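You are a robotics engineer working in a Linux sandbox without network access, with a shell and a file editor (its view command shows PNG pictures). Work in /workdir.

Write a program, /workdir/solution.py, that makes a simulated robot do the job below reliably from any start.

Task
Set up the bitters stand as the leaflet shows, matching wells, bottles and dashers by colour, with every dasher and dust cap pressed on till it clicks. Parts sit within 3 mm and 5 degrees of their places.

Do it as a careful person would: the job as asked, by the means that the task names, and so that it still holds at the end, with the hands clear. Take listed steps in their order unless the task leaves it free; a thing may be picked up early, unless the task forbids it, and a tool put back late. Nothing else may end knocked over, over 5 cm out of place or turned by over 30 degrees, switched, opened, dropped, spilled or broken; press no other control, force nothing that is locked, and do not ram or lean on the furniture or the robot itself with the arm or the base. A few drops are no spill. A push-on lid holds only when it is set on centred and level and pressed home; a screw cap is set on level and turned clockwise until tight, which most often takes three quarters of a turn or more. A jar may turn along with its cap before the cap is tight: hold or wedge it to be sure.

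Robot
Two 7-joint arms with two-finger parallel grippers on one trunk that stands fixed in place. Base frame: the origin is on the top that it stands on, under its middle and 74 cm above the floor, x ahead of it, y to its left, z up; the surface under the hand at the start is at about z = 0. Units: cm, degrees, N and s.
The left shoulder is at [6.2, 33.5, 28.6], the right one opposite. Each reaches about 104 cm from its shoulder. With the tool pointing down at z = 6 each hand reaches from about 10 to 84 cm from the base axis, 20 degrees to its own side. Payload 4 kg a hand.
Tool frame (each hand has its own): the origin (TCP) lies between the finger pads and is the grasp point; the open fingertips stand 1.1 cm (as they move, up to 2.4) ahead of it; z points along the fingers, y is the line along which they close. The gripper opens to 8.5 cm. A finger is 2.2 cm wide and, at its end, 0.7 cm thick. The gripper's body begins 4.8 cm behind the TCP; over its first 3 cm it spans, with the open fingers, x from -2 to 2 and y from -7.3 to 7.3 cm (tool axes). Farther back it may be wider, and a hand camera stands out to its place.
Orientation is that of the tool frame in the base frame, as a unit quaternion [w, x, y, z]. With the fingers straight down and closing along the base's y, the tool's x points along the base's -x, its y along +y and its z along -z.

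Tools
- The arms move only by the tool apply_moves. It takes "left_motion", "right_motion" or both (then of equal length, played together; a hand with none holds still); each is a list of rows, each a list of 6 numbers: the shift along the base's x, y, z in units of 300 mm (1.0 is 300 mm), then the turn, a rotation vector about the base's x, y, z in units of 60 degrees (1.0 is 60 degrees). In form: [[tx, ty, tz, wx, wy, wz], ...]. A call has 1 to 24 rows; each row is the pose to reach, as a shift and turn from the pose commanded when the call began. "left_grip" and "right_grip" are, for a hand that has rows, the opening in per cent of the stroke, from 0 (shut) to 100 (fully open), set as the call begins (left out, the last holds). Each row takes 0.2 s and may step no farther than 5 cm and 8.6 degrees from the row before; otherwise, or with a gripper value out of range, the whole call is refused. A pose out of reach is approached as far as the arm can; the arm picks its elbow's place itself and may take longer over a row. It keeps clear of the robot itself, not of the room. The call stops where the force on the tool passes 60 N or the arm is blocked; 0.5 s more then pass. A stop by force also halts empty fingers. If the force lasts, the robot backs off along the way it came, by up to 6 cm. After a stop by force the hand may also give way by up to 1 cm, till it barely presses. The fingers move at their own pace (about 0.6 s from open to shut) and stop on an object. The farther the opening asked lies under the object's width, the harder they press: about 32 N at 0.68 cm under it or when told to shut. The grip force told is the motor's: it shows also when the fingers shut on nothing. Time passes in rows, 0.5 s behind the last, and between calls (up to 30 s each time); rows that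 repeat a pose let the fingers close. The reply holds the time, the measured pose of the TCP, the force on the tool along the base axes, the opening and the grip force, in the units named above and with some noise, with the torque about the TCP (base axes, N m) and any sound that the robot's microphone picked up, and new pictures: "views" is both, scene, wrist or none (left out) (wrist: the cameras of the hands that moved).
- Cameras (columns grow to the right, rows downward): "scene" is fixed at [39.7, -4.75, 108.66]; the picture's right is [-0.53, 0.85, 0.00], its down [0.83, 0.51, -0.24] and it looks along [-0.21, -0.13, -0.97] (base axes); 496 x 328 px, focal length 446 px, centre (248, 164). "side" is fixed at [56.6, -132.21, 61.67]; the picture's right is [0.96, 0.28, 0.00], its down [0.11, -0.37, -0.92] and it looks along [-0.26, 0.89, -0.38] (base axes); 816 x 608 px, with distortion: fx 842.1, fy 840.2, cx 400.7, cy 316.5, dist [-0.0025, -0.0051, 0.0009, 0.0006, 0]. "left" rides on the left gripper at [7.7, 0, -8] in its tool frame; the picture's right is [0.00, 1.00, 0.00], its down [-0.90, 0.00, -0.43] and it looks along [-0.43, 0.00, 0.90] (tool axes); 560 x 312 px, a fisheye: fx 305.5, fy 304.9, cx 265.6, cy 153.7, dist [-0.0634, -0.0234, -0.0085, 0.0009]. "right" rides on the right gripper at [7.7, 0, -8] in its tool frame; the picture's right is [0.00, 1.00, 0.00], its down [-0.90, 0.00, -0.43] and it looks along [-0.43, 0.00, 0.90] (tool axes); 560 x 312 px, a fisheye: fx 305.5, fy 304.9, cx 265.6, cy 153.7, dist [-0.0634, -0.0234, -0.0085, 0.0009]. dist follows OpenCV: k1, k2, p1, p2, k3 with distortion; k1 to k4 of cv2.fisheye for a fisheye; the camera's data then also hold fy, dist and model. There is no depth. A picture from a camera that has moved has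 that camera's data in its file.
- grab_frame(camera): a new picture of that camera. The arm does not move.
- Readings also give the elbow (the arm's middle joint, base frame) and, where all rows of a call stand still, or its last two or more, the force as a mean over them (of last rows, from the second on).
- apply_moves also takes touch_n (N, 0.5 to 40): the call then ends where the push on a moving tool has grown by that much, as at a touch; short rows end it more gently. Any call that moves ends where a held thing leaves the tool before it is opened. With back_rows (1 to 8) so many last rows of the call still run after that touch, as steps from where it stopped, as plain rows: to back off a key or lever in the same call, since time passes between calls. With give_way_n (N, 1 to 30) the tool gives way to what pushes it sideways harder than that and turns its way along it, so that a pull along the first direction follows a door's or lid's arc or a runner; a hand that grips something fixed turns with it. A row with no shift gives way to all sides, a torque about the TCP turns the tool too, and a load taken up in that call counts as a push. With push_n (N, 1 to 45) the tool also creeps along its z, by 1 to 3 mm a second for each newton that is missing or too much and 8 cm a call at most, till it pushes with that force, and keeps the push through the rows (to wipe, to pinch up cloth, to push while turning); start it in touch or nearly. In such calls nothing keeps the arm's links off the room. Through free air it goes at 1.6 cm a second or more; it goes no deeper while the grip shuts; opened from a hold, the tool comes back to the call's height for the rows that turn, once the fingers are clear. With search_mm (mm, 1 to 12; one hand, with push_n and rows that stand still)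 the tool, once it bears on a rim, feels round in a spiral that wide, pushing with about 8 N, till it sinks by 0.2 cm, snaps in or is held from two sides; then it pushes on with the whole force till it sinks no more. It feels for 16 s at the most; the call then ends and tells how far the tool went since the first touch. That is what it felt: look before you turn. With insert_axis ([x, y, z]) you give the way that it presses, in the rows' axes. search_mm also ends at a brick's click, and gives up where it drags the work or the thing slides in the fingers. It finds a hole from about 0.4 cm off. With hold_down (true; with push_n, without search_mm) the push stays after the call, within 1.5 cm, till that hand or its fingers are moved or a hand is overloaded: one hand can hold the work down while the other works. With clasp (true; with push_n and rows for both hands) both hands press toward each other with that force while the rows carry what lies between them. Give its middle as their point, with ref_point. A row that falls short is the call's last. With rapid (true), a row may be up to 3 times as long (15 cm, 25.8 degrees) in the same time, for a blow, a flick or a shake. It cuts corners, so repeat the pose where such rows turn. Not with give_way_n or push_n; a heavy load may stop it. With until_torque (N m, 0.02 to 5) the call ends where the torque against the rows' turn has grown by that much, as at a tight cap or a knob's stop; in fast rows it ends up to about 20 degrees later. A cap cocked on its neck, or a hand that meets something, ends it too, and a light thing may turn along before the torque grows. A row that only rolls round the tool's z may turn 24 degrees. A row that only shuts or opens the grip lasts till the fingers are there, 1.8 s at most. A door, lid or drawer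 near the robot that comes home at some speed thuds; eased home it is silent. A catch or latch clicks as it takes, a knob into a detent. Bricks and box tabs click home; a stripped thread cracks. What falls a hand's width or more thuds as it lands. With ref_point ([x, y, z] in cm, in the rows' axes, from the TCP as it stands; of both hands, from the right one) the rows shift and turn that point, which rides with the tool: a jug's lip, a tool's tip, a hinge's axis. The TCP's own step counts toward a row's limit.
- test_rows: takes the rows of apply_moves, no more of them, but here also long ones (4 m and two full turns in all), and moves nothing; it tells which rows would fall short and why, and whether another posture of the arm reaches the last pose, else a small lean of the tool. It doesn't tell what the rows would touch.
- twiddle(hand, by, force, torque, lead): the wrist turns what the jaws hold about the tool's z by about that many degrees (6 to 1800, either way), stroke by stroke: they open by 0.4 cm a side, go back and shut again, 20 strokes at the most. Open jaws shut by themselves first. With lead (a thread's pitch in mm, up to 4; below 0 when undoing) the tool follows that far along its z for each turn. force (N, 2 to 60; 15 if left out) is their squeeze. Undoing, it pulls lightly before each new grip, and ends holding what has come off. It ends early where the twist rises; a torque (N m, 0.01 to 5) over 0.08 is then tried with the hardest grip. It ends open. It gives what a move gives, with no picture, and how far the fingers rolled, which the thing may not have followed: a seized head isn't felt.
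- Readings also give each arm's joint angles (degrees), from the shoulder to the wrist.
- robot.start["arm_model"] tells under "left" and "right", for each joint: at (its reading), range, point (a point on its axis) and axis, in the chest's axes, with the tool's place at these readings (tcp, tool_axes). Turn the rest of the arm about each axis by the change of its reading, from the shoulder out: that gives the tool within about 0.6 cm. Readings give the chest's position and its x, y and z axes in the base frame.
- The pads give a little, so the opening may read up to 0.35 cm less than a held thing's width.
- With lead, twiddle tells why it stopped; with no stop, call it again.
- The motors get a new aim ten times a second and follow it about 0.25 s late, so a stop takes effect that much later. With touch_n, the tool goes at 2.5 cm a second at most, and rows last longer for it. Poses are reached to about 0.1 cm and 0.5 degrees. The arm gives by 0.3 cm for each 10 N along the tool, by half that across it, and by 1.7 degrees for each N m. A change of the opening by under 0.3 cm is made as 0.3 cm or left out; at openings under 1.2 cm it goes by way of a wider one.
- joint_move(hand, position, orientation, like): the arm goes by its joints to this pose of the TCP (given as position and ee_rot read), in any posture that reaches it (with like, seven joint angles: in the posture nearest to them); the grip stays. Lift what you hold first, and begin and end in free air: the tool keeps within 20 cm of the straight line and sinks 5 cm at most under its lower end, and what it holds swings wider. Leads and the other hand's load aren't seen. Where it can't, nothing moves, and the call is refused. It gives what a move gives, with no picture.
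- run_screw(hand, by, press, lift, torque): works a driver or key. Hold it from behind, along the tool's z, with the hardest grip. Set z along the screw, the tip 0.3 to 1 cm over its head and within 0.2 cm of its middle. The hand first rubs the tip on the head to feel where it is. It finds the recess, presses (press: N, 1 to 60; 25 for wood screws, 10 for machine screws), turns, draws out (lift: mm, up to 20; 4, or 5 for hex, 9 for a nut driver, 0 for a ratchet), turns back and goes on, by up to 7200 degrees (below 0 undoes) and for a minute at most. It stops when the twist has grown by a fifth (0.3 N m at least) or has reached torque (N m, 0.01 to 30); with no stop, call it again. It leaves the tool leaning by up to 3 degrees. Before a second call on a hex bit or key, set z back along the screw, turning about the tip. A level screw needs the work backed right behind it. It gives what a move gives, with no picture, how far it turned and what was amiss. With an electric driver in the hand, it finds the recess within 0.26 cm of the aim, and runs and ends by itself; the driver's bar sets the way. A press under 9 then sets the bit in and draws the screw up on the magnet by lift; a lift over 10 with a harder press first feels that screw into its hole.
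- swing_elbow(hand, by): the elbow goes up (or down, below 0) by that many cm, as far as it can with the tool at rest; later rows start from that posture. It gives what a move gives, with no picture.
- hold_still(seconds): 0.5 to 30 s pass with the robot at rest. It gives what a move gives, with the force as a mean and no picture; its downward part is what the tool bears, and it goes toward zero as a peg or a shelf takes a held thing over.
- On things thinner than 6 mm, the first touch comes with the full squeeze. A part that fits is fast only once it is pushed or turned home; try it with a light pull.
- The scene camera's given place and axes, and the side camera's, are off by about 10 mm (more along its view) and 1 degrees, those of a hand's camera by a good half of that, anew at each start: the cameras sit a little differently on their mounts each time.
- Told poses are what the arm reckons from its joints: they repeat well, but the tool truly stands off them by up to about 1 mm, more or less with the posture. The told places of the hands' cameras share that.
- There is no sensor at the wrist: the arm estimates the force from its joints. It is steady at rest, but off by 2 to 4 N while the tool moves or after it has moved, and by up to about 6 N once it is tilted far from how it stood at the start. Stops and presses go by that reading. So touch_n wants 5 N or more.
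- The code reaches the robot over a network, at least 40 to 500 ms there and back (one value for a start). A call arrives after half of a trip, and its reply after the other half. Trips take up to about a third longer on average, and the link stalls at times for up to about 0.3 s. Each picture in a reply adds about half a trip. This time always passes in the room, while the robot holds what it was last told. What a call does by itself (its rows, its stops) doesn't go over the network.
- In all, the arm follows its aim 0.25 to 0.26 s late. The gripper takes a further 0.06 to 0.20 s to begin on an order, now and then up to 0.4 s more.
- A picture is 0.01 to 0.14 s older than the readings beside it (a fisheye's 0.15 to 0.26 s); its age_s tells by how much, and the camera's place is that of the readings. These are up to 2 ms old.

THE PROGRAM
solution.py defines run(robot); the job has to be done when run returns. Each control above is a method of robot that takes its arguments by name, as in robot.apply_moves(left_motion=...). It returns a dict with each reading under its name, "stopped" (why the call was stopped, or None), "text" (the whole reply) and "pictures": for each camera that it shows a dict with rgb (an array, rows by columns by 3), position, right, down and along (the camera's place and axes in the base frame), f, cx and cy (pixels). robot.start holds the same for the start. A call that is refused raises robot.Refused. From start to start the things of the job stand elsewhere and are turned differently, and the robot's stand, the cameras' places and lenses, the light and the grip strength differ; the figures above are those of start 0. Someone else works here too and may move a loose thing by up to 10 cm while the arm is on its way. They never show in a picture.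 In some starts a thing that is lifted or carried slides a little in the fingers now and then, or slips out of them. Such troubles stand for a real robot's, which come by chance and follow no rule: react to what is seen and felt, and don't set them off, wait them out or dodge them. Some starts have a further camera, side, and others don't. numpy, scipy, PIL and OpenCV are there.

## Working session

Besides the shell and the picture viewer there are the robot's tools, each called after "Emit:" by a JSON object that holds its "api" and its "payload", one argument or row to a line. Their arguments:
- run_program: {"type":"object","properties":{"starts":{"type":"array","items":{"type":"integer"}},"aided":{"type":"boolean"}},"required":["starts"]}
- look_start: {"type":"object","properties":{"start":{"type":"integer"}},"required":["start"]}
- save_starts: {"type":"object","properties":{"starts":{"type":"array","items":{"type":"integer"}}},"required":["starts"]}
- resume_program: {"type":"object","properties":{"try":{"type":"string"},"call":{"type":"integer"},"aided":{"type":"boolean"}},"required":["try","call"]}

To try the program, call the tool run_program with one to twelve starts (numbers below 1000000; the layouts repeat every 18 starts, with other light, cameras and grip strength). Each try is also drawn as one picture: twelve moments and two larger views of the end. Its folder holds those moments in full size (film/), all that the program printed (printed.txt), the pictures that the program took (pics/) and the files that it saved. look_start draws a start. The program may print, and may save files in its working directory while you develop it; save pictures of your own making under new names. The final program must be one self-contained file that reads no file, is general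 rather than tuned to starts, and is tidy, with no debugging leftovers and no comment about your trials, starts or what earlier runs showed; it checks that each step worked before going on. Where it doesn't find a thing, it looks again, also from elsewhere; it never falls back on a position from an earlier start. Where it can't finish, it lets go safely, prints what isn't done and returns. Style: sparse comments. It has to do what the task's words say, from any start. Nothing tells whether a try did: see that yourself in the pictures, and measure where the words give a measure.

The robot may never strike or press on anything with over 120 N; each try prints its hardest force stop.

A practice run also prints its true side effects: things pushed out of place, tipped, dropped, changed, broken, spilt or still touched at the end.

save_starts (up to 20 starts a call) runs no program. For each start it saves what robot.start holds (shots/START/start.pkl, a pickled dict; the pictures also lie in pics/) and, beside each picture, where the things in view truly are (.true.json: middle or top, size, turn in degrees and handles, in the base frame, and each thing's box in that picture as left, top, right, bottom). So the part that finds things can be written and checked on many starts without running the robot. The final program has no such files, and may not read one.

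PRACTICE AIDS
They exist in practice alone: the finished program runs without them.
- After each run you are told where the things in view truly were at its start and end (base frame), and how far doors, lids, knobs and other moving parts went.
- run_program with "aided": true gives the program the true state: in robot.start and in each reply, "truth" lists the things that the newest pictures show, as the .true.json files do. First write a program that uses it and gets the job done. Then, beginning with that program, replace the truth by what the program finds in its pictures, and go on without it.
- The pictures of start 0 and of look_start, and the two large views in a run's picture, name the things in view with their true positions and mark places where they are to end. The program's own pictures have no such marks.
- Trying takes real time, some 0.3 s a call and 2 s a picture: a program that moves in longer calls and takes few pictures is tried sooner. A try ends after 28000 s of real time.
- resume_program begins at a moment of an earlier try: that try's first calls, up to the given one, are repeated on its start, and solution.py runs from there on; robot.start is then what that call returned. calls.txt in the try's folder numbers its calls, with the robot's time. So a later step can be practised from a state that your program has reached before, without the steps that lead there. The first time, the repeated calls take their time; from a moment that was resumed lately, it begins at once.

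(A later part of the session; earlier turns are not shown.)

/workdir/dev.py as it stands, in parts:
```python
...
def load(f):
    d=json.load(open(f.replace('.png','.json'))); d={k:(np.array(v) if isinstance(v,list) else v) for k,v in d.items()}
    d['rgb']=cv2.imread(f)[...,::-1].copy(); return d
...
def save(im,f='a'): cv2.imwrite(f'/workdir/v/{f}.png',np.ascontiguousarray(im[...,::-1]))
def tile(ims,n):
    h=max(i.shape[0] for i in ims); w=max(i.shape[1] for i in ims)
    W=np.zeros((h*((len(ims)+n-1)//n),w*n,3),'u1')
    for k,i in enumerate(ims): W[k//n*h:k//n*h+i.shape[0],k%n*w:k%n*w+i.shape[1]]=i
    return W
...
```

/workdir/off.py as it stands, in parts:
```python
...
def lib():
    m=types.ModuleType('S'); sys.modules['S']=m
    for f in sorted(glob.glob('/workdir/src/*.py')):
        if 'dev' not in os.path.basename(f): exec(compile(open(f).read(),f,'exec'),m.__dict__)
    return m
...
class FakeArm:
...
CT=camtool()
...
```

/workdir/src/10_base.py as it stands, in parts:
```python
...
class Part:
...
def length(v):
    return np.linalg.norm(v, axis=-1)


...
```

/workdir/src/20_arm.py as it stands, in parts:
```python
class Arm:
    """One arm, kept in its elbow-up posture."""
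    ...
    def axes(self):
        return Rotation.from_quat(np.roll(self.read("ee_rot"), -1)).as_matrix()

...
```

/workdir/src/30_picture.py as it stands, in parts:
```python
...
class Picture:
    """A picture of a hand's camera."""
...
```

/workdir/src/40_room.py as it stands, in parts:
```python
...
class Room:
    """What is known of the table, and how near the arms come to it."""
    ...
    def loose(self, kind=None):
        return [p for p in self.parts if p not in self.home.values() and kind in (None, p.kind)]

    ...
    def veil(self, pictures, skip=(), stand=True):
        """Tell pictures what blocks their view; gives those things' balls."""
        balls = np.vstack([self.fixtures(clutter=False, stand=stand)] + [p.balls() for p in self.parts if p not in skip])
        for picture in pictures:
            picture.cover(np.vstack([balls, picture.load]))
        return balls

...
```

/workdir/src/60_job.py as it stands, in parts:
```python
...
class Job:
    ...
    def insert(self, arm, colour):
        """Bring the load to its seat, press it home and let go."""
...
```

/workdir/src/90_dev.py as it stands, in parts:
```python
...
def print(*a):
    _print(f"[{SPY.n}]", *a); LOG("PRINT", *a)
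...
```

```bash
cd /workdir && cat src/40_room.py src/50_plans.py src/90_dev.py
```

```text
def hand_boxes(opening):
    """Boxes (low and high corner, tool frame) round the half of the hand that lies at y > 0."""
    half, tip = opening / 2, np.interp(opening, [3, 6, STROKE], [2.4, 1.95, 1.1])
    return np.array([
        [[-1.1, half, tip - 1.5], [1.1, half + 0.9, tip]],
        [[-1.1, half, tip - 3.7], [1.1, half + 1.5, tip - 1.5]],
        [[-2.0, half, tip - 6.0], [2.0, half + 3.2, tip - 3.7]],
        [[-2.0, 0.0, -10.0], [2.0, 6.4 + 0.1 * opening, -3.8]],
        [[-5.6, 0.0, -13.0], [10.0, 2.5, -7.5]],
        [[-3.6, 0.0, -20.0], [3.6, 3.8, -7.5]],
        [[-4.5, 0.0, -17.5], [8.6, 4.7, -14.0]],
        [[-4.5, 0.0, -35.0], [4.5, 4.5, -20.0]]])


def chain(a, b, radius):
    points = np.linspace(a, b, int(length(np.subtract(b, a)) / radius) + 2)
    return np.c_[points, np.full(len(points), radius)]


def slab(place, size, radius=0.9):
    """Balls along the top and the sides of a box."""
    inner = size - [1.3, 1.3, 0.65]
    spread = [np.linspace(-s / 2, s / 2, int(s / 1.2) + 2) for s in inner[:2]]
    points = grid(*spread, np.arange(inner[2], 0.5, -1.4))
    points = points[(points[:, 2] == inner[2]) | (abs(points[:, :2]) == inner[:2] / 2).any(1)]
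    return np.c_[placed(place, points), np.full(len(points), radius)]


def leaflet_face(across, up):
    """Points of the leaflet's page in its own frame; up runs from 0 at its foot to 1."""
    across, up = grid(across, up).T
    return np.c_[across, up * 13.5 - LEAFLET[1] / 2, up * LEAFLET[2]]


MAST = np.vstack([chain([0, 0, 2], [0, 0, 4.5], 5.2), chain([3.5, 0, 12], [-30, 0, 86], 2.6),
                  slab([-1.8, 0, 0], np.array([18.6, 5.6, 3.0])) + [0, 0, 8.2, 0]])


class Room:
    """What is known of the table, and how near the arms come to it."""

    def __init__(self, arms):
        self.arms = arms
        self.stand = self.block = self.leaflet = None
        self.wall = None  # its normal, pointing into it, and its distance
        self.clutter = np.zeros((0, 4))
        self.bare = np.zeros((0, 3))
        self.parts = []  # all but the one in the fingers
        self.home = {}  # the fitted ones, by kind and the colour of their well

    def well(self, colour):
        return placed(self.stand, [[WELLS[COLOURS.index(colour)], 0, 0]])[0]

    def seat(self, kind, colour):
        return self.well(colour) + kind.seat * UP

    def stack(self, colour):
        return [part for (_, well), part in self.home.items() if well == colour]

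    def wanting(self, kind):
        return [colour for colour in COLOURS if (kind, colour) not in self.home]

    def loose(self, kind=None):
        return [p for p in self.parts if p not in self.home.values() and kind in (None, p.kind)]

    def fixtures(self, clutter=True, block=True, stand=True):
        balls = [MAST, self.clutter] if clutter else [MAST]
        if self.stand is not None and stand:
            balls.append(slab(self.stand, STAND))
        if self.block is not None and block:
            balls.append(slab(self.block, BLOCK))
        if self.leaflet is not None:
            page = placed(self.leaflet, leaflet_face(np.linspace(-20.5, 20.5, 22), np.linspace(0.02, 0.98, 16)))
            balls.append(np.c_[page, np.full(len(page), 1.3)])
        balls += [chain(arm.shoulder * [1, 1, 0], arm.shoulder, 5.5) for arm in self.arms]
        return np.vstack(balls)

    def veil(self, pictures, skip=(), stand=True):
        """Tell pictures what blocks their view; gives those things' balls."""
        balls = np.vstack([self.fixtures(clutter=False, stand=stand)] + [p.balls() for p in self.parts if p not in skip])
        for picture in pictures:
            picture.cover(np.vstack([balls, picture.load]))
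        return balls

    def body(self, arm):
        """Balls round the parts of an arm that stand out from its column."""
        wrist, elbow = arm.wrist(arm.pose), arm.read("elbow")
        boxes = hand_boxes(STROKE)[3:5]
        ends = arm.tcp + np.array([[0, boxes[0, 1, 1] - 2, -5], [0, 2 - boxes[0, 1, 1], -5], [6, 0, -12]]) @ arm.axes.T
        return np.vstack([chain(arm.shoulder, elbow, 6.0), chain(elbow, wrist, 5.5), chain(wrist, arm.tcp, 5.5),
                          np.c_[ends, [4.5, 4.5, 6]]])

    def obstacles(self, arm=None, skip=()):
        """Balls round all but the skipped parts; for an arm, round the other arm too."""
        balls = [self.fixtures(block=not any(p.in_block for p in skip))]
        balls += [p.balls() for p in self.parts if p not in skip]
        balls += [self.body(other) + [0, 0, 0, 1.5] for other in self.arms if arm and other is not arm]
        return np.vstack(balls)

    def gaps(self, arm, poses, balls, opening, load=None):
        """For each pose, the least distance (up to 4) of the hand, its load and the arm from things."""
        axes, boxes = attitude(poses), hand_boxes(opening)
        tall = balls[(balls[:, 2] > 15) & (length(balls[:, :2] - arm.shoulder[:2]) > 0.1)]
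        balls = balls[spatial.KDTree(poses[:, :3]).query(balls[:, :3])[0] < np.where(balls[:, 2] > 8, 46, 30)]
        local = (balls[:, :3] - poses[:, None, :3]) @ axes
        local[..., 1] = abs(local[..., 1])
        span = balls[:, 3] + 4
        near = ((local > boxes[:, 0].min(0) - span[:, None]) & (local < boxes[:, 1].max(0) + span[:, None])).all(-1)
        p, b = np.nonzero(near)
        out = np.maximum(np.maximum(boxes[:, 0] - local[p, b, None], local[p, b, None] - boxes[:, 1]), 0)
        gaps = np.full(len(poses), 4.0)
        np.minimum.at(gaps, p, length(out).min(-1) - balls[b, 3])

        if load is not None:
            for ball in load.balls():
                centre = poses[:, :3] + axes @ ball[:3]
                gaps = np.minimum(gaps, (length(balls[:, :3] - centre[:, None]) - balls[:, 3]).min(1, initial=9) - ball[3])

        corners = np.vstack([grid(b[:, 0], [-b[1, 1], b[1, 1]], b[:, 2]) for b in boxes[1:]])
        corners = poses[:, None, :3] + corners @ axes.transpose(0, 2, 1)
        gaps = np.minimum(gaps, corners[..., 2].min(1))

        elbow, wrist = arm.elbow(poses), arm.wrist(poses)
        for a, b in ((arm.shoulder + 0 * elbow, elbow), (elbow, wrist)):
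            link, to = (b - a)[:, None], tall[:, :3] - a[:, None]
            part = np.clip(dot(to, link) / dot(link, link), 0, 1)[..., None]
            gaps = np.minimum(gaps, (length(to - part * link) - tall[:, 3]).min(1) - 6.5)
        if self.wall is not None:
            normal, distance = self.wall
            sway = 8 * ((poses[:, 3] - arm.azimuth(poses) - 180) / 150) ** 2  # a wound wrist draws the elbow aside
            farthest = np.max([(corners @ normal).max(1), elbow @ normal + 5 + sway, wrist @ normal + 5], 0)
            gaps = np.minimum(gaps, distance - farthest)
        return gaps

    def berth(self, arm):
        """A pose high up and as far to the arm's own side as the wall allows."""
        azimuth = np.arange(90, -60, -10) * np.sign(arm.shoulder[1])
        poses = np.c_[np.zeros((len(azimuth), 3)), azimuth + 180, np.full(len(azimuth), 60)]
        poses[:, :3] = arm.shoulder + 36 * heading(azimuth) + 54 * UP + arm.hand * attitude(poses)[..., 2]
        gaps = self.gaps(arm, poses, self.obstacles(), STROKE)
        return poses[np.argmax(gaps)]

    def lifted(self, arm, pose, height):
        """The pose raised to a height, and drawn in or out as far as the arm's reach needs it."""
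        pose = np.r_[pose[:2], max(height, pose[2]), pose[3:]]
        outward = heading(arm.azimuth(pose))
        tries = np.array([shifted(pose, d * outward) for d in sorted(range(-24, 13, 2), key=abs)])
        return tries[np.argmax(arm.slack(tries) > 0)]

    def routes(self, arm, goal, floor):
        """Ways to a goal, the lowest and plainest first, each as (rise, crossing, descent)."""
        start = arm.pose
        low = max(floor, goal[2] if arm.load else min(start[2], goal[2]))
        heights = sorted({low, max(low, start[2]), max(low, goal[2]), *np.arange(np.ceil(low) + 1.5, 46, 2.5)})
        for swerve, height in itertools.product((None, 0, -12, 12), heights):
            a, b = self.lifted(arm, start, height), self.lifted(arm, goal, height)
            if swerve is None:
                yield [start, a], [a, b], [b, goal]
                yield [start, a], self.arc(arm, a, b), [b, goal]
            elif swerve == 0:
                for corner in (np.r_[a[:3], b[3:]], np.r_[b[:3], a[3:]]):
                    yield [start, a], [a, corner, b], [b, goal]
            else:
                yield [start, a], self.arc(arm, a, b, swerve), [b, goal]

    @staticmethod
    def arc(arm, a, b, bulge=0):
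        """From one pose to another with the wrist swinging round the shoulder."""
        t = np.linspace(0, 1, 13)
        poses = a + t[:, None] * (b - a)
        ends = arm.wrist(np.array([a, b])) - arm.shoulder
        azimuth, radius, height = (np.interp(t, [0, 1], v) for v in (bearing(ends), length(ends[:, :2]), ends[:, 2]))
        radius = radius + bulge * np.sin(np.pi * t)
        wrist = arm.shoulder + radius[:, None] * heading(azimuth) + height[:, None] * UP
        poses[:, :3] = wrist + arm.hand * attitude(poses)[..., 2]
        return poses

    def route(self, arm, goal, opening, floor=0.0, skip=()):
        """Legs to a goal that keep clear of everything."""
        balls = self.obstacles(arm, skip)
        ends = np.array([arm.pose, goal])
        gaps, slack = self.gaps(arm, ends, balls, opening, arm.load), min(arm.slack(ends).min(), 0)

        def free(legs, wanted):
            paths = [between(leg, 1.5) for leg in legs]
            away = length(paths[1][:, None, :3] - ends[:, :3])
            needs = (min(gaps[0], 0.4) - 0.25, np.minimum((gaps - 0.15 + 0.25 * away).min(1), wanted),
                     min(gaps[1], 0.4) - 0.15)
            return arm.slack(np.vstack(paths)).min() > slack - 4 and all(
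                (self.gaps(arm, paths[i], balls, opening, arm.load) >= needs[i]).all() for i in (1, 0, 2))

        ways = (legs for wanted in (2.0, 0.8) for legs in self.routes(arm, goal, floor) if free(legs, wanted))
        for legs in itertools.islice(ways, 8):
            if arm.can_follow(np.vstack([between(leg, 3.0) for leg in legs])):
                return legs
        raise NoWay(f"no free way for the {arm.name} arm")
def grasp_poses(part, poses):
    """Poses with the given yaws and tilts at which the pads take a part, the fingertips just clear of the ground."""
    poses = np.array(poses, float)
    poses[..., :3] = part.at(part.kind.hold) - part.kind.depth * attitude(poses)[..., 2]
    tilt = np.radians(poses[..., 4])
    lowest = poses[..., 2] - 2.4 * np.cos(tilt) - 1.1 * abs(np.sin(tilt))
    raised = np.maximum(BLOCK[2] * part.in_block + 0.2 - lowest, 0)
    poses[..., 2] += raised
    return poses, raised


def drawn_back(pose, by):
    return shifted(pose, -by * attitude(pose)[:, 2])


def in_hand(part, tcp, axes):
    return replace(part, foot=(part.foot - tcp) @ axes, axis=part.axis @ axes)


def upright_tilt(load):
    return np.degrees(np.arctan2(load.axis[0], -load.axis[2]))


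def set_poses(load, spot, yaws, lying=False):
    """Poses at which a load stands with its foot on a spot, or lies there."""
    tilt = upright_tilt(load)
    poses = grid([0], [0], [0], np.atleast_1d(yaws), [tilt - 90 * np.sign(tilt) * lying])
    poses[:, :3] = (spot + load.kind.radius * UP - attitude(poses) @ load.centre if lying
                    else spot - attitude(poses) @ load.foot)
    return poses


@dataclass
class Grasp:
    arm: Arm
    part: Part
    pose: np.ndarray
    start: np.ndarray  # where the approach begins
    opening: float
    load: Part
    merit: float


class Planner:
    """Chooses how to take parts and where to put them."""

    def __init__(self, room):
        self.room = room

    def merit(self, arm, path, balls, opening):
        """How good it is to work at the first pose of a path; below 0: it can't be done."""
        slack = arm.slack(path).min()
        gap = self.room.gaps(arm, path, balls, opening).min() if slack > 0 else -1
        if gap < -0.1:
            return -1.0
        return 3 + np.interp(gap, [-0.1, 0.5, 1.5], [-1, 1.2, 2]) + min(slack / 12, 1) - abs(path[0, 3] - arm.pose[3]) / 1000

    def grasps(self, arm, part):
        """The ways in which an arm can take a part, the best first."""
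        if part.upright:
            tries = grid([0], [0], [0], np.arange(0, 360, 15), np.arange(-30, 31, 15))
        else:
            tries = grid([0], [0], [0], bearing(part.axis) + [0, 180], np.arange(-60, 61, 15))
        poses, raised = grasp_poses(part, tries)
        poses = arm.unwound(poses[raised < 0.7])
        balls, grasps = self.room.obstacles(skip=[part]), []
        for pose in poses[arm.slack(poses) > 0]:
            start = self.room.lifted(arm, drawn_back(pose, max(19.5 - pose[2], 8)), 0)
            path = np.vstack([[drawn_back(pose, by) for by in (0, 1.5, 3)], np.linspace(drawn_back(pose, 6), start, 4),
                              [shifted(pose, by * UP) for by in (3, 6)]])
            load = in_hand(part, pose[:3], attitude(pose))
            for spare in (2.2, 1.3, 0.7):
                merit = self.merit(arm, path, balls, part.kind.width + spare)
                if merit > 0:
                    lean = abs(pose[4]) / (20 if part.upright else 90)
                    grasps.append(Grasp(arm, part, pose, start, part.kind.width + spare, load, merit + spare / 2 - lean))
                if merit > 5:
                    break
        return sorted(grasps, key=lambda grasp: -grasp.merit)

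    def placing(self, arm, load, spot, skip=(), rise=9.0, lying=False):
        """The poses, best first, at which an arm can put a load on a spot, and their merits."""
        poses = arm.unwound(set_poses(load, spot, np.arange(0, 360, 15), lying))
        paths = poses[:, None] + np.outer(np.linspace(0, rise, 4), [0, 0, 1, 0, 0])
        balls = self.room.obstacles(skip=skip)
        merits = np.array([self.merit(arm, path, balls, load.kind.width + 1.6) for path in paths])
        order = np.argsort(-merits)[:(merits > 0).sum()]
        return poses[order], merits[order]

    def fittings(self, part, seat, under, busy):
        """Grasps with which a part can be brought to its seat, the best first."""
        found = []
        for arm in self.room.arms if part.upright else ():
            ends = {}
            for grasp in self.grasps(arm, part):
                if grasp.pose[4] not in ends:
                    ends[grasp.pose[4]] = self.placing(arm, grasp.load, seat, [part, *under])[1].max(initial=-1)
                if ends[grasp.pose[4]] > 0:
                    found.append(replace(grasp, merit=grasp.merit + ends[grasp.pose[4]] / 2 + 1.0 * (arm is busy)))
        return sorted(found, key=lambda grasp: -grasp.merit)

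    def free_spots(self, near, skip=()):
        """Spots of the table with much room round them, the best first."""
        spots = self.room.bare
        clear = gap_to(self.room.obstacles(skip=skip), spots)
        merits = np.minimum(clear, 10) - 0.1 * length(spots[:, :2] - near[:2]) - 0.1 * length(spots[:, :2] - self.room.stand[:2])
        chosen = []
        for i in np.argsort(-merits):
            if clear[i] > 4 and all(length(spots[i] - other) > 7 for other in chosen):
                chosen.append(spots[i])
                yield spots[i]

    def shift(self, part, wanted):
        """A grasp, a spot and a pose that bring a part to where it is as wanted, or at least can be stood up."""
        grasps = sorted((grasp for arm in self.room.arms for grasp in self.grasps(arm, part)),
                        key=lambda grasp: -grasp.merit)
        kinds = list({(g.arm, g.pose[4], round(upright_tilt(g.load))): g for g in reversed(grasps)}.values())
        kinds.sort(key=lambda grasp: -grasp.merit)
        spots = list(itertools.islice(self.free_spots(part.centre, [part]), 12))
        for spot in spots:
            ways = [g for g in kinds if abs(upright_tilt(g.load)) < 62
                    and len(self.placing(g.arm, g.load, spot, [part])[0])]
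            if ways and self.suppose(part, replace(part, foot=spot, axis=UP), wanted):
                yield from ((grasp, spot, None) for grasp in ways)
        for spot, grasp in itertools.product(spots[:5], [] if part.upright else kinds[:3]):
            for pose in self.placing(grasp.arm, grasp.load, spot, [part], lying=True)[0][::2]:
                axes = attitude(pose)
                laid = replace(part, foot=pose[:3] + axes @ grasp.load.foot, axis=axes @ grasp.load.axis)
                if self.suppose(part, laid, self.can_stand_up):
                    yield grasp, spot, pose[3]

    def can_stand_up(self, part):
        return any(abs(upright_tilt(grasp.load)) < 50 and grasp.merit > 5
                   for arm in self.room.arms for grasp in self.grasps(arm, part))

    def suppose(self, part, moved, test):
        """What a test says of a part if it were moved."""
        parts = self.room.parts
        self.room.parts = [moved if p is part else p for p in parts]
        try:
            return test(moved)
        finally:
            self.room.parts = parts
import pickle, time, traceback, os, glob, copy
np.set_printoptions(precision=2, suppress=True, linewidth=200)
class Spy:
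    def __init__(s, robot):
        s.r, s.n, s.t, s.Refused = robot, 0, 0.0, robot.Refused
        s.start = robot.start
    def __getattr__(s, name):
        f = getattr(s.r, name)
        def call(**k):
            s.n += 1
            r = f(**k); s.t = r.get("t", s.t)
            odd = [l for l in r["text"].splitlines() if l.startswith("heard")]
            if r.get("stopped") and "as much as was asked" not in r["stopped"]: odd.append(r["stopped"])
            if odd and name != "test_rows": LOG(name, *odd)
            if name == "test_rows" and "fall short" in r["text"]: LOG("test_rows", r["text"][:150].replace("\n", " "))
            return r
        return call
def LOG(*a):
    with open("log.txt", "a") as f: _print(f"[{SPY.n} {SPY.t:.0f}s]", *a, file=f)
_print = print
def print(*a):
    _print(f"[{SPY.n}]", *a); LOG("PRINT", *a)
def _state(job):
    r = job.room
    parts = [(p.kind.name, p.colour, p.foot, p.axis, next((c for (k, c), q in r.home.items() if q is p), None)) for p in r.parts]
    return dict(stand=r.stand, block=r.block, leaflet=r.leaflet, wall=r.wall, clutter=r.clutter, bare=r.bare, parts=parts,
                arms=[(a.mount, a.gain) for a in job.arms], busy=job.busy and job.busy.name, model=SPY.start["arm_model"], t=SPY.t, n=SPY.n)
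_step, _look, _run = Job.step, Eyes.look, run
def step(job, kind):
    pickle.dump(_state(job), open(f"state_{SPY.n:04d}.pkl", "wb")); t0 = time.process_time()
    _step(job, kind)
Job.step = step
def look(eyes, arm):
    p = _look(eyes, arm); pickle.dump((_state(JOB), arm.opening, arm.load and (arm.load.kind.name, arm.load.colour, arm.load.foot, arm.load.axis)), open(f"pics/{SPY.n:03d}.pkl" if os.path.isdir("pics") else f"look_{SPY.n:03d}.pkl", "wb"))
    return p
Eyes.look = look
_init = Job.__init__
def init(job, robot):
    global JOB; JOB = job; _init(job, robot)
Job.__init__ = init
def run(robot):
    global SPY; SPY = Spy(robot); t0 = time.time()
    if robot.start["t"] > 1:
        st = pickle.load(open(open("/workdir/resume.txt").read().strip(), "rb")); SPY.n = st["n"]
        SPY.start = dict(SPY.hold_still(seconds=0.5), arm_model=st["model"])
        def prepare(job):
            r = job.room; K = {k.name: k for k in KINDS}
            for k in "stand block leaflet wall clutter bare".split(): setattr(r, k, st[k])
            for kind, colour, foot, axis, well in st["parts"]:
                r.parts.append(Part(K[kind], colour, foot, axis))
                if well: r.home[K[kind], well] = r.parts[-1]
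            for a, (m, g) in zip(job.arms, st["arms"]):
                a.mount, a.gain = m, g
                if a.name == st["busy"]: job.busy = a
        Job.prepare = prepare
    try: _run(SPY)
    except Exception as e:
        print("CRASH", repr(e), [(f.name, f.lineno) for f in traceback.extract_tb(e.__traceback__)][-5:]); LOG(traceback.format_exc())
    print(f"end: home {len(JOB.room.home)}, sim {SPY.t:.0f}s real {time.time() - t0:.0f}s cpu {time.process_time():.0f}s")
```

```bash
cd /workdir && cat src/35_fixtures.py; cat off.py dev.py lg.py sub.py
```

```text
class Plane:
    """Square cells over the table."""

    def __init__(self, cell, x=(-10, 90), y=(-70, 70)):
        self.cell, self.origin = cell, np.array([x[0], y[0], 0.0])
        xs, ys = np.arange(*x, cell), np.arange(*y, cell)
        self.points = grid(xs, ys, [0]).reshape(len(xs), len(ys), 3)

    def views(self, pictures, height):
        """For each picture, the pixel of each cell at a height, and how well it is seen."""
        points = self.points + height * UP
        for picture in pictures:
            index, seen = picture.locate(points)
            steep = (picture.position[2] - height) / length(points - picture.position)
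            yield picture, index, (seen * ramp(steep, 0.35, 0.7)).astype(np.float32)

    def average(self, pictures, material, height, doubt=0.5):
        """How much each cell looks like a material at a height, and how often it was seen."""
        total, seen = 0, 0
        for picture, index, weight in self.views(pictures, height):
            total, seen = total + picture.maps[material][index] * weight, seen + weight
        return total / (seen + doubt), seen

    def ring(self, inner, outer):
        """A filter that averages over a ring."""
        steps = np.arange(-int(outer / self.cell), int(outer / self.cell) + 1) * self.cell
        radius = np.hypot(steps, steps[:, None])
        kernel = ((radius >= inner) & (radius <= outer)).astype(np.float32)
        return kernel / kernel.sum()

    def best_row(self, scores, offsets):
        """The place (x, y, yaw) of a row of features whose scores add up best, and their mean."""
        best = (-np.inf, None)
        for yaw in np.arange(0, 360, 2.0):
            steps = np.round(np.outer(offsets, heading(yaw)[:2]) / self.cell).astype(int)
            total = sum(np.roll(score, -step, (0, 1)) for score, step in zip(scores, steps))
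            if total.max() > best[0]:
                best = total.max(), np.r_[self.points.reshape(-1, 3)[total.argmax(), :2], yaw]
        return best[1], best[0] / len(offsets)


def ring_scores(plane, picture, index, weight):
    band, hole = plane.ring(2.65, 3.4), plane.ring(0, 2.0)
    seen = cv2.filter2D(weight, -1, band)
    scores = []
    for colour in COLOURS:
        flat = picture.maps[colour][index] * weight
        scores.append((cv2.filter2D(flat, -1, band) - 1.5 * cv2.filter2D(flat, -1, hole)) / np.maximum(seen, 0.6))
    return np.array(scores), seen


def find_stand(pictures):
    plane, total, seen = Plane(0.4), 0, 0.5
    for view in plane.views(pictures, STAND[2]):
        scores, weight = ring_scores(plane, *view)
        total, seen = total + ndimage.maximum_filter(scores, (1, 5, 5)) * weight, seen + weight
    place, score = plane.best_row(total / seen, WELLS)
    LOG("stand", place, score)  # dev
    return place if score > 0.2 else None


def ring_middles(pictures, stand):
    """Sights of the rings' middles: picture, point in the stand's frame, pixel, directions that count."""
    sights = []
    for picture, colour in itertools.product(pictures, COLOURS):
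        middle = np.array([[WELLS[COLOURS.index(colour)], 0, STAND[2]]])
        x, y, _ = placed(stand, middle)[0]
        plane = Plane(0.15, (x - 6, x + 6), (y - 6, y + 6))
        scores, seen = ring_scores(plane, *next(plane.views([picture], STAND[2])))
        score = scores[COLOURS.index(colour)] * (seen > 0.6) * (length(plane.points - [x, y, 0]) < 2.4)
        if score.max() > 0.5:
            pixel = picture.project(plane.points.reshape(-1, 3)[score.argmax()] + STAND[2] * UP)
            sights.append((picture, middle, pixel, np.eye(2)))
    return sights


def fit_stand(pictures, stand, arm=None):
    """The stand's exact place, and the share of its rings' edges that agree; None if too few are in view.

    With an arm, the mount of its camera is fitted too.
    """
    def solve(sights, scale):
        def misses(x):
            parts = [dot(p.project(placed(x[:3], points), x[3:] if arm else None) - pixels, normals)
                     for p, points, pixels, normals in sights]
            return np.concatenate(parts + [(x[:3] - stand) * [6, 6, 2], x[3:] * 0.5])

        fit = optimize.least_squares(misses, np.r_[stand, arm.mount if arm else []], loss="cauchy", f_scale=scale)
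        if arm:
            arm.mount = fit.x[3:]
        return fit.x[:3], (abs(fit.fun) < 1).sum() - len(fit.x)

    if arm:
        stand, _ = solve(ring_middles(pictures, stand), 2.0)
    for reach in (5, 3, 2, 2):
        sights, expected = [], 0
        for picture, colour, radii in itertools.product(pictures, COLOURS, ((2.62, 2.57), (3.42, 3.47))):
            middle = [WELLS[COLOURS.index(colour)], 0, STAND[2]]
            points, outside = (middle + r * heading(np.arange(0, 360, 10)) for r in radii)
            good, pixels, normals = picture.edges(placed(stand, points), placed(stand, outside), colour, reach)
            expected += picture.locate(placed(stand, points))[1].sum()
            if good.any():
                sights.append((picture, points[good], pixels, normals))
        if expected < 30:
            return stand, None
        stand, agreeing = solve(sights, 0.5)
    LOG("fit_stand", stand, arm.mount.round(2).tolist() if arm else "", expected, round(agreeing / expected, 2))  # dev
    return stand, agreeing / expected


def find_leaflet(pictures, stand):
    """The leaflet's place, from the edges of its page; it stands beside the stand."""
    def frame(margin):
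        across, up = LEAFLET[0] / 2 + margin, margin / 30
        return np.vstack([leaflet_face(np.linspace(-19, 19, 12), [-up, 1 + up]),
                          leaflet_face([-across, across], np.linspace(0.05, 0.95, 8))])

    def best(places, margin):
        points = placed(places, np.vstack([frame(-margin), frame(margin)]))
        facing = 0.45 * UP - 0.89 * heading(places[:, 2] + 90)
        total, count = 0, 30
        for picture in pictures:
            index, seen = picture.locate(points)
            front = dot(unit(picture.position - points.mean(1)), facing) > 0.15
            inner, outer = np.split(picture.maps["paper"][index], 2, 1)
            seen = np.logical_and(*np.split(seen, 2, 1)) * front[:, None]
            total, count = total + ((inner - outer) * seen).sum(1), count + seen.sum(1)
        return places[np.argmax(total / count)], np.max(total / count)

    offsets = grid(np.arange(-30, 31, 3), np.arange(10, 41, 2.5), np.arange(-30, 31, 6))
    sides = [np.c_[placed(stand + [0, 0, turn], offsets * [1, 1, 0])[:, :2], offsets[:, 2] + stand[2] + turn]
             for turn in (0, 180)]
    place, score = best(np.vstack(sides), 2.0)
    for margin in (1.2, 0.6):
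        steps = np.arange(-3, 4) * margin / 2
        place, _ = best(place + grid(steps, steps, 2 * steps), margin)
    LOG("leaflet", place, score)  # dev
    return place if score > 0.25 else None


def find_wall(pictures, leaflet):
    """The wall's normal and distance; it is taken to rise from the table's edge behind the leaflet."""
    plane = Plane(1.0, (-20, 100), (-80, 80))
    wood, _ = plane.average(pictures, "wood", 0, 0.1)
    top = np.vstack([plane.points[ndimage.binary_opening(wood > 0.6, iterations=2)],
                     placed(leaflet, [[0, LEAFLET[1] / 2, 0]])])
    normals = heading(leaflet[2] + 90 + np.arange(-20, 21))
    distances = (top @ normals.T).max(0)
    nearest = np.argmin(distances - normals[:, :2] @ leaflet[:2])
    return normals[nearest], distances[nearest] + 2


def survey_table(pictures, balls):
    """Bare spots of the table top, and balls round unknown things on it."""
    plane = Plane(1.0)
    wood, seen = plane.average(pictures, "wood", 0, 0.1)
    bare = (wood > 0.6) & (seen > 0.8)
    other = (wood < 0.3) & (seen > 0.8) & (gap_to(balls, plane.points) > 1.5)
    other &= ndimage.distance_transform_edt(~bare) < 2.5
    other &= ndimage.binary_erosion(ndimage.binary_fill_holes(wood > 0.3))
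    room = ndimage.distance_transform_edt(np.pad(bare | (gap_to(balls, plane.points) < 1.5), 1))[1:-1, 1:-1]
    clutter = [np.c_[plane.points[other] + z * UP, np.full(other.sum(), 1.2)] for z in (1, 3)]
    return plane.points[bare & (room > 7)], np.vstack(clutter)


def find_block(pictures, dashers):
    """The drying block's place, from its row of holes, empty or not."""
    plane = Plane(0.3)
    dark, _ = plane.average(pictures, "hole", BLOCK[2])
    score = cv2.filter2D(dark, -1, plane.ring(0, 0.6)) - 2 * cv2.filter2D(dark, -1, plane.ring(1.1, 1.8))
    for dasher in dashers:
        score[length(plane.points[..., :2] - dasher.foot[:2]) < 0.4] = 0.5
    score = ndimage.gaussian_filter(ndimage.maximum_filter(score, 2), 1)
    place, score = plane.best_row([score] * len(HOLES), HOLES)
    LOG("block", place, score)  # dev
    return place if score > 0.25 else None
"offline helpers: recorded runs"
import sys, glob, pickle, os, importlib, types, time
import numpy as np, cv2
from dev import load, tile, save
np.set_printoptions(precision=2,suppress=True,linewidth=200)
def lib():
    m=types.ModuleType('S'); sys.modules['S']=m
    for f in sorted(glob.glob('/workdir/src/*.py')):
        if 'dev' not in os.path.basename(f): exec(compile(open(f).read(),f,'exec'),m.__dict__)
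    return m
RUNS={int(d.split('start')[1]):d for d in glob.glob('/workdir/runs/01[456]_start*')}
def raw(d):
    fs=sorted(f for f in glob.glob(d+'/pics/*.png') if f.endswith(('left.png','right.png')))
    return [(int(os.path.basename(f).split('_')[0]),'left' if 'left' in os.path.basename(f) else 'right',load(f)) for f in fs]
def things(d): return pickle.load(open(d+'/truth.pkl','rb'))
class FakeArm:
    def __init__(s,name): s.name=name; s.mount=np.zeros(6); s.gain=None; s.opening=8.5; s.load=None; s.shoulder=np.array([6.2,33.5 if name=='left' else -33.5,28.6])
_c,_s=np.cos(np.radians(25.3)),np.sin(np.radians(25.3))
def camtool():
    st=pickle.load(open('/workdir/shots/0/start.pkl','rb')); p=st['pictures']['right']
    from scipy.spatial.transform import Rotation as R
    A=R.from_quat(np.roll(st['right_ee_rot'],-1)).as_matrix()
    return np.array([p['right'],p['down'],p['along']])@A,(np.array(p['position'])-st['right_position'])@A
CT=camtool()
def pictures(S,d):
    arms={n:FakeArm(n) for n in('left','right')}; out=[]; R=raw(d)
    for n,a in arms.items(): a.gain=S.wood_gain([p['rgb'] for k,c,p in R if c==n][:5])
    for k,c,p in R:
        a=arms[c]; told=np.array([p['right'],p['down'],p['along']]); a.axes=told.T@CT[0]; a.tcp=p['position']-a.axes@CT[1]
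        q=S.Picture(a,p); q.n=k; out.append(q.cover(np.zeros((0,4))))
    return arms,out
def true_parts(S,T):
    out=[]
    for t in T:
        n=t['name']; c=np.array(t['centre'],float)
        k=S.BOTTLE if 'bottle' in n else S.DASHER if 'dasher' in n else S.CAP if n=='dust cap' else None
        if k is None: continue
        h={'bottle':13.5,'dasher':5.9,'dust cap':2.1}[k.name]/2
        ax=S.UP.copy() if t['tilt']<30 else S.heading(t['yaw']+90)
        p=S.Part(k,n.split()[0] if k is not S.CAP else 'black',c-h*ax,ax)
        if p.upright: p.foot[2]=t['foot_top_z'][0]
        if not any(q.kind is k and S.length(q.foot-p.foot)<.5 for q in out): out.append(p)
    return out
def place(T,n):
    t=[t for t in T if t['name']==n]
    return np.r_[t[0]['centre'][:2],t[0]['yaw']] if t else None
def calibrated(S,s):
    M=pickle.load(open('/workdir/mounts.pkl','rb')); arms,P=pictures(S,RUNS[s])
    for n,a in arms.items(): a.mount=M[s][n]
    return arms,P,things(RUNS[s])
def crop(p,c,r,size=140,marks=()):
    uv=p.project(np.array(c)); k=size/2/(r*305/np.linalg.norm(c-p.position))
    A=np.array([[k,0,size/2-k*uv[0]],[0,k,size/2-k*uv[1]]]); im=cv2.warpAffine(np.clip(p.rgb*1.2,0,255).astype('u1'),A,(size,size),flags=cv2.INTER_CUBIC)
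    for pts,col in marks:
        for q in np.atleast_2d(pts): cv2.circle(im,tuple((A@[*q,1]*8).round().astype(int)),4,col,-1,cv2.LINE_AA,3)
    return im
def phase_a(P): return [p for a in {p.arm for p in P} for p in [q for q in P if q.arm is a][:5]]
import numpy as np, json, cv2, pickle, glob
from scipy.spatial.transform import Rotation as Ro
np.set_printoptions(precision=3,suppress=True,linewidth=200)
def load(f):
    d=json.load(open(f.replace('.png','.json'))); d={k:(np.array(v) if isinstance(v,list) else v) for k,v in d.items()}
    d['rgb']=cv2.imread(f)[...,::-1].copy(); return d
def proj(p,P):
    P=np.asarray(P,float)-p['position']; x,y,z=P@p['right'],P@p['down'],P@p['along']
    k=p.get('dist')
    if p.get('model')=='fisheye':
        r=np.hypot(x,y)+1e-9; t=np.arctan2(r,z); t2=t*t; s=t*(1+t2*(k[0]+t2*(k[1]+t2*(k[2]+t2*k[3]))))/r; a,b=x*s,y*s
    else:
        a,b=x/z,y/z
        if k is not None:
            r=a*a+b*b; s=1+r*(k[0]+r*(k[1]+r*k[4])); a,b=a*s+2*k[2]*a*b+k[3]*(r+2*a*a),b*s+k[2]*(r+2*b*b)+2*k[3]*a*b
    return np.stack([p['cx']+p['f']*a,p['cy']+p.get('fy',p['f'])*b],-1)
def truth(s):
    T={}
    for f in glob.glob(f'/workdir/shots/{s}/pics/*.true.json'):
        for t in json.load(open(f))['things']: T[(t['name'],tuple(t['centre']))]=t
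    return list(T.values())
def plane(p,c,w,z0,z1,ppc=60,grid=1):
    "picture resampled on the vertical plane through c facing the camera"
    d=np.array(c[:2])-p['position'][:2]; d/=np.linalg.norm(d); u=np.array([d[1],-d[0],0])
    U,Z=np.meshgrid(np.arange(-w,w,1/ppc),np.arange(z1,z0,-1/ppc))
    uv=proj(p,np.array([c[0],c[1],0])+U[...,None]*u+Z[...,None]*np.array([0,0,1.])).astype('f4')
    im=cv2.remap(p['rgb'],uv[...,0],uv[...,1],cv2.INTER_CUBIC)
    im=(255*(im/255.)**0.7).astype('u1'); o=im.copy()
    for z in np.arange(np.ceil(z0),z1,grid):
        y=int((z1-z)*ppc); cv2.line(o,(0,y),(im.shape[1],y),(0,255,255),1); cv2.putText(im,'%g'%z,(2,y),0,.45,(255,255,255),1)
    for x in np.arange(-np.floor(w),w,grid): cv2.line(o,(int((x+w)*ppc),0),(int((x+w)*ppc),im.shape[0]),(0,255,255),1)
    return cv2.addWeighted(im,.75,o,.25,0)
def save(im,f='a'): cv2.imwrite(f'/workdir/v/{f}.png',np.ascontiguousarray(im[...,::-1]))
def tile(ims,n):
    h=max(i.shape[0] for i in ims); w=max(i.shape[1] for i in ims)
    W=np.zeros((h*((len(ims)+n-1)//n),w*n,3),'u1')
    for k,i in enumerate(ims): W[k//n*h:k//n*h+i.shape[0],k%n*w:k%n*w+i.shape[1]]=i
    return W
def top(p,c,yaw,wx,wy,z,ppc=40):
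    u=np.array([np.cos(np.radians(yaw)),np.sin(np.radians(yaw)),0]); v=np.array([-u[1],u[0],0])
    U,V=np.meshgrid(np.arange(-wx,wx,1/ppc),np.arange(wy,-wy,-1/ppc))
    uv=proj(p,np.array([c[0],c[1],z])+U[...,None]*u+V[...,None]*v).astype('f4')
    im=cv2.remap(p['rgb'],uv[...,0],uv[...,1],cv2.INTER_CUBIC); o=im.copy()
    for x in np.arange(-np.floor(wx),wx,1): cv2.line(o,(int((x+wx)*ppc),0),(int((x+wx)*ppc),im.shape[0]),(0,255,255),1); cv2.putText(im,'%g'%x,(int((x+wx)*ppc),12),0,.4,(255,255,255),1)
    for y in np.arange(-np.floor(wy),wy,1): cv2.line(o,(0,int((y+wy)*ppc)),(im.shape[1],int((y+wy)*ppc)),(0,255,255),1)
    return cv2.addWeighted(im,.8,o,.2,0)
import sys,re,glob
d=glob.glob(f'/workdir/runs/{sys.argv[1]}*')[0]; a,b=(int(x) for x in sys.argv[2:4]) if len(sys.argv)>3 else (0,99999); pat=sys.argv[4] if len(sys.argv)>4 else ''
for l in open(d+'/log.txt'):
    m=re.match(r'\[(\d+) (\d+)s\] (.*)',l)
    if m and a<=int(m[1])<=b and (pat and re.search(pat,m[3]) or not pat and not m[3].startswith('  ')): print(m[1],re.sub(r' +',' ',m[3])[:140])
def sub(f,a,b):
    f='/workdir/'+f if not f.startswith('/') else f
    s=open(f).read(); assert s.count(a)==1,(f,a,s.count(a)); open(f,'w').write(s.replace(a,b))
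def between(f,a,b,new):
    f='/workdir/'+f if not f.startswith('/') else f
    s=open(f).read(); i=s.index(a); j=s.index(b,i) if b else len(s); open(f,'w').write(s[:i]+new+s[j:])
```

```bash
cd /workdir && python3 lg.py 022_start36 | tail -12; echo; python3 lg.py 022_start46 | tail -8; echo; python3 lg.py 022_start50 225 300 | tail -22; ls runs/022_start36 runs/022_start36/pics | head -50; tail -5 runs/022_start36/calls.txt | cut -c1-300
```

```text
18 stand [ 26.8 -4. 316. ] 0.67641675
18 leaflet [ 42.25 8. 317.8 ] 0.5324142020089285
18 PRINT CRASH NoWay('no free way for the left arm') [('views', 1240), ('use', 1231), ('park', 1227), ('travel', 1217), ('route', 981)]
18 Traceback (most recent call last):
18 PRINT end: home 0, sim 33s real 33s cpu 2s

18 stand [ 41.6 8. 352. ] 0.7832884
18 leaflet [ 43.51 27.92 370. ] 0.7119072554354182
51 fit_stand [ 41.3 7.16 351.85] [-0.05, -0.98, 0.38, -0.11, 0.2, -0.24] 2673 0.87
51 PRINT CRASH NoWay('no free way for the right arm') [('views', 1240), ('use', 1231), ('park', 1227), ('travel', 1217), ('route', 981)]
51 Traceback (most recent call last):
51 PRINT end: home 0, sim 79s real 94s cpu 6s

229 pick green dasher right [ 9.9 5.7 3.6 225. -15. ] 4.82 10.1
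230 track green dasher [0.01 0.06 0. ] 0.8 0.87
233 track green dasher [ 0.01 -0.03 0.01] 1.0 0.74
234 grip 2.68 28.7 [ 0.52 -0.02 3.59]
237 apply_moves stopped in row 1 (right hand): the held thing left the tool; the commanded pose is now the measured one
237 PRINT Setback: the right arm did not get there: stopped in row 1 (right hand): the held thing left the tool; the commanded pose is now the m
256 PRINT CRASH NoWay('no free way for the right arm') [('views', 1240), ('use', 1231), ('park', 1227), ('travel', 1217), ('route', 981)]
256 Traceback (most recent call last):
256 PRINT end: home 6, sim 435s real 545s cpu 41s
runs/022_start36:
calls.txt
film
film.png
log.txt
pics
printed.txt
solution.py

runs/022_start36/pics:
000_left.json
000_left.png
000_right.json
000_right.png
000_scene.json
000_scene.png
000_side.json
000_side.png
004.pkl
004_left.json
004_left.png
006.pkl
007_left.json
007_left.png
008.pkl
009_left.json
009_left.png
010.pkl
012.pkl
012_left.json
012_left.png
014.pkl
014_right.json
014_right.png
016.pkl
017_right.json
017_right.png
018.pkl
019_right.json
019_right.png
022_right.json
022_right.png
14 24.2 s grab_frame
15 28.3 s apply_moves
16 28.6 s grab_frame
17 32.6 s apply_moves
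18 33.0 s grab_frame
```

```bash
cd /workdir && for s in 37 38 40 42 43 48 49 51 53; do python3 lg.py 022_start$s 0 9999 'pick|track|PRINT' | grep -B2 "no longer" | grep -v '^--' | sed "s/^/$s: /"; done; cat /tmp/t11.py | head -40
```

```text
37: 323 pick black dust cap left [ 43.8 -22. 3.2 180. 15. ] 3.4800000000000004 10.4
37: 324 track black dust cap [-0.12 -0.12 0. ] 0.83 0.0
37: 324 PRINT Setback: the black dust cap is no longer where it was.
38: 133 pick purple bottle left [ 24.3 15.7 13.6 255. 15. ] 4.57 10.3
38: 134 track purple bottle [-0.41 0.26 0.01] 0.11 0.25
38: 134 PRINT Setback: the purple bottle is no longer where it was.
40: 351 pick black dust cap left [ 42.4 -32.3 3.2 105. 15. ] 3.4800000000000004 10.3
40: 352 track black dust cap [0. 0. 0.] 0.83 0.0
40: 352 PRINT Setback: the black dust cap is no longer where it was.
42: 109 pick purple bottle left [ 33.2 35.5 13.6 300. 15. ] 4.57 10.3
42: 110 track purple bottle [0.47 0.64 0.01] 0.12 0.21
42: 110 PRINT Setback: the purple bottle is no longer where it was.
43: 91 pick purple bottle left [ 27.2 19. 13.6 270. 15. ] 4.57 10.3
43: 92 track purple bottle [-0.85 0.8 -0. ] 0.09 0.26
43: 92 PRINT Setback: the purple bottle is no longer where it was.
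43: 195 pick green bottle right [ 31.1 34.9 13.6 225. 15. ] 4.57 10.3
43: 196 track green bottle [0.08 0.13 0. ] 0.13 0.36
43: 196 PRINT Setback: the green bottle is no longer where it was.
48: 111 pick red bottle left [ 11.4 5.7 13.6 225. 15. ] 4.57 10.3
48: 112 track red bottle [ 1.08 -0.44 -0. ] 0.15 0.17
48: 112 PRINT Setback: the red bottle is no longer where it was.
49: 280 pick yellow dasher left [ 22.9 -34.1 3.6 120. 15. ] 4.82 10.4
49: 281 track yellow dasher [-0.24 -0.06 0. ] 0.67 0.0
49: 281 PRINT Setback: the yellow dasher is no longer where it was.
51: 132 pick red bottle left [ 13.1 9.1 13.6 225. 15. ] 4.57 10.3
51: 133 track red bottle [ 0.96 -0.28 -0. ] 0.1 0.26
51: 133 PRINT Setback: the red bottle is no longer where it was.
53: 509 pick black dust cap left [ 71.7 9.6 3.2 105. 15. ] 3.4800000000000004 10.3
53: 510 track black dust cap [0.12 0.05 0. ] 0.81 0.0
53: 510 PRINT Setback: the black dust cap is no longer where it was.
import sys; sys.path.insert(0,'/workdir')
from off import *
import io,contextlib
S=lib()
class R: pass
def scene(s):
    fake,P,T=calibrated(S,s)
    r=R(); r.start=pickle.load(open(f'shots/{s%18}/start.pkl','rb')); arms=[S.Arm(r,n) for n in('left','right')]
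    room=S.Room(arms); room.stand=place(T,'bitters stand'); room.leaflet=place(T,'leaflet'); room.block=place(T,'drying block'); room.parts=true_parts(S,T)
    if s in (25,28):
        for q in room.parts:
            if not q.upright: q.foot,q.axis=q.at(5.9),-q.axis
    balls=room.veil(P); room.wall=S.find_wall(phase_a(P),room.leaflet); room.bare,room.clutter=S.survey_table(P,balls)
    return room,arms
if __name__=='__main__':
  for s in [int(a) for a in sys.argv[1:]] or sorted(RUNS):
    room,arms=scene(s); pl=S.Planner(room); t0=time.time(); out=[]; busy=arms[1]; home={}
    for kind in (S.BOTTLE,S.DASHER,S.CAP):
        for c in S.COLOURS:
            part=[p for p in room.parts if p.kind is kind and p.colour in (c,'black') and p not in home.values()][0]
            seat=room.well(c)+kind.seat*S.UP; under=[p for (k,cc),p in home.items() if cc==c]
            for _ in range(3):
                g=pl.fittings(part,seat,under,busy)
                if g: break
                w=next(pl.shift(part,lambda p:pl.fittings(p,seat,under,busy)),None)
                if w is None: out.append(f'STUCK {part} {part.foot.round()}'); break
                gr,spot,yaw=w; out.append(f'[{gr.arm.name[0]}{gr.pose[4]:.0f}>{S.upright_tilt(gr.load):.0f} {spot[:2].round().astype(int)} {"lie" if yaw else ""}]')
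                if yaw is None: part.foot,part.axis=spot,S.UP
                else:
                    pose=S.set_poses(gr.load,spot,yaw,True)[0]; ax=S.attitude(pose); part.foot,part.axis=pose[:3]+ax@gr.load.foot,ax@gr.load.axis
            if g: g=g[0]; busy=g.arm; out.append(f'{g.arm.name[0]}{g.pose[4]:.0f}/{g.merit:.1f}')
            part.foot,part.axis=seat,S.UP; home[kind,c]=part
    print(s,'t%.0f'%(time.time()-t0),len(room.clutter),' '.join(out))
```

```bash
cd /workdir && cat >> off.py <<'EOF'
def rundir(r): return glob.glob(f'/workdir/runs/{r}*')[0]
def room_of(S,st,start=None):
    class R: pass
    r=R(); r.start=dict(pickle.load(open('/workdir/shots/0/start.pkl','rb')),arm_model=st['model']); arms=[S.Arm(r,n) for n in('left','right')]
    room=S.Room(arms); K={k.name:k for k in S.KINDS}
    for k in "stand block leaflet wall clutter bare".split(): setattr(room,k,st[k])
    for kind,colour,foot,axis,well in st['parts']:
        room.parts.append(S.Part(K[kind],colour,foot,axis))
        if well: room.home[K[kind],well]=room.parts[-1]
    for a,(m,g) in zip(arms,st['arms']): a.mount,a.gain=m,g
    return room,arms
def looks(d): return sorted(int(os.path.basename(f)[:-4]) for f in glob.glob(d+'/pics/*.pkl'))
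def look(S,r,n):
    "picture and room at look n of run r"
    d=rundir(r); k=looks(d).index(n)
    fs=sorted((f for f in glob.glob(d+'/pics/*.png') if not os.path.basename(f).startswith('000')),key=lambda f:int(os.path.basename(f).split('_')[0]))
    p=load(fs[k]); name='left' if 'left' in os.path.basename(fs[k]) else 'right'
    st,opening,ld=pickle.load(open(f'{d}/pics/{n:03d}.pkl','rb')); room,arms=room_of(S,st)
    a=FakeArm(name); a.mount,a.gain=st['arms'][name=='right']; a.opening=opening
    told=np.array([p['right'],p['down'],p['along']]); a.axes=told.T@CT[0]; a.tcp=p['position']-a.axes@CT[1]
    if ld:
        a.load=S.Part({k.name:k for k in S.KINDS}[ld[0]],*ld[1:]); a.carried=lambda:S.replace(a.load,foot=a.tcp+a.axes@a.load.foot,axis=a.axes@a.load.axis)
    return S.Picture(a,p),room
EOF
cat > /tmp/a1.py <<'EOF'
import sys; sys.path.insert(0,'/workdir')
from off import *
S=lib(); ims=[]
for s,n,xy in [(37,324,(43.8,-22)),(38,134,(24.3,15.7)),(43,196,(31,35)),(49,281,(22.9,-34.1)),(51,133,(13,9)),(53,510,(71.7,9.6))]:
    p,room=look(S,f'022_start{s}',n); part=min(room.loose(),key=lambda q:S.length(q.foot[:2]-xy)); room.veil([p],[part])
    print(s,part,part.foot,p.position,p.tcp)
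    im=np.clip(p.rgb,0,255).astype('u1'); im[p.depth<S.length(part.centre-p.position)]//=2
    ims.append(im)
save(tile(ims,2))
EOF
python3 /tmp/a1.py
```

```text
37 black dust cap [ 44.29 -21.99   0.  ] [ 44.91 -21.61  28.48] [ 39.67 -21.87  18.96]
38 purple bottle [24.39 15.95  0.05] [25.21 18.38 31.08] [23.71 13.73 21.36]
43 green bottle [31.32 35.07 -0.  ] [33.77 37.57 30.1 ] [29.66 33.49 21.23]
49 yellow dasher [ 23.11 -34.44   0.04] [ 23.19 -34.49  28.34] [ 20.97 -30.51  18.96]
51 red bottle [13.33  9.32  0.01] [15.44 11.89 31.25] [11.68  7.75 21.32]
53 black dust cap [71.82  9.19  0.01] [71.37  8.8  29.41] [70.64 13.72 19.02]
```

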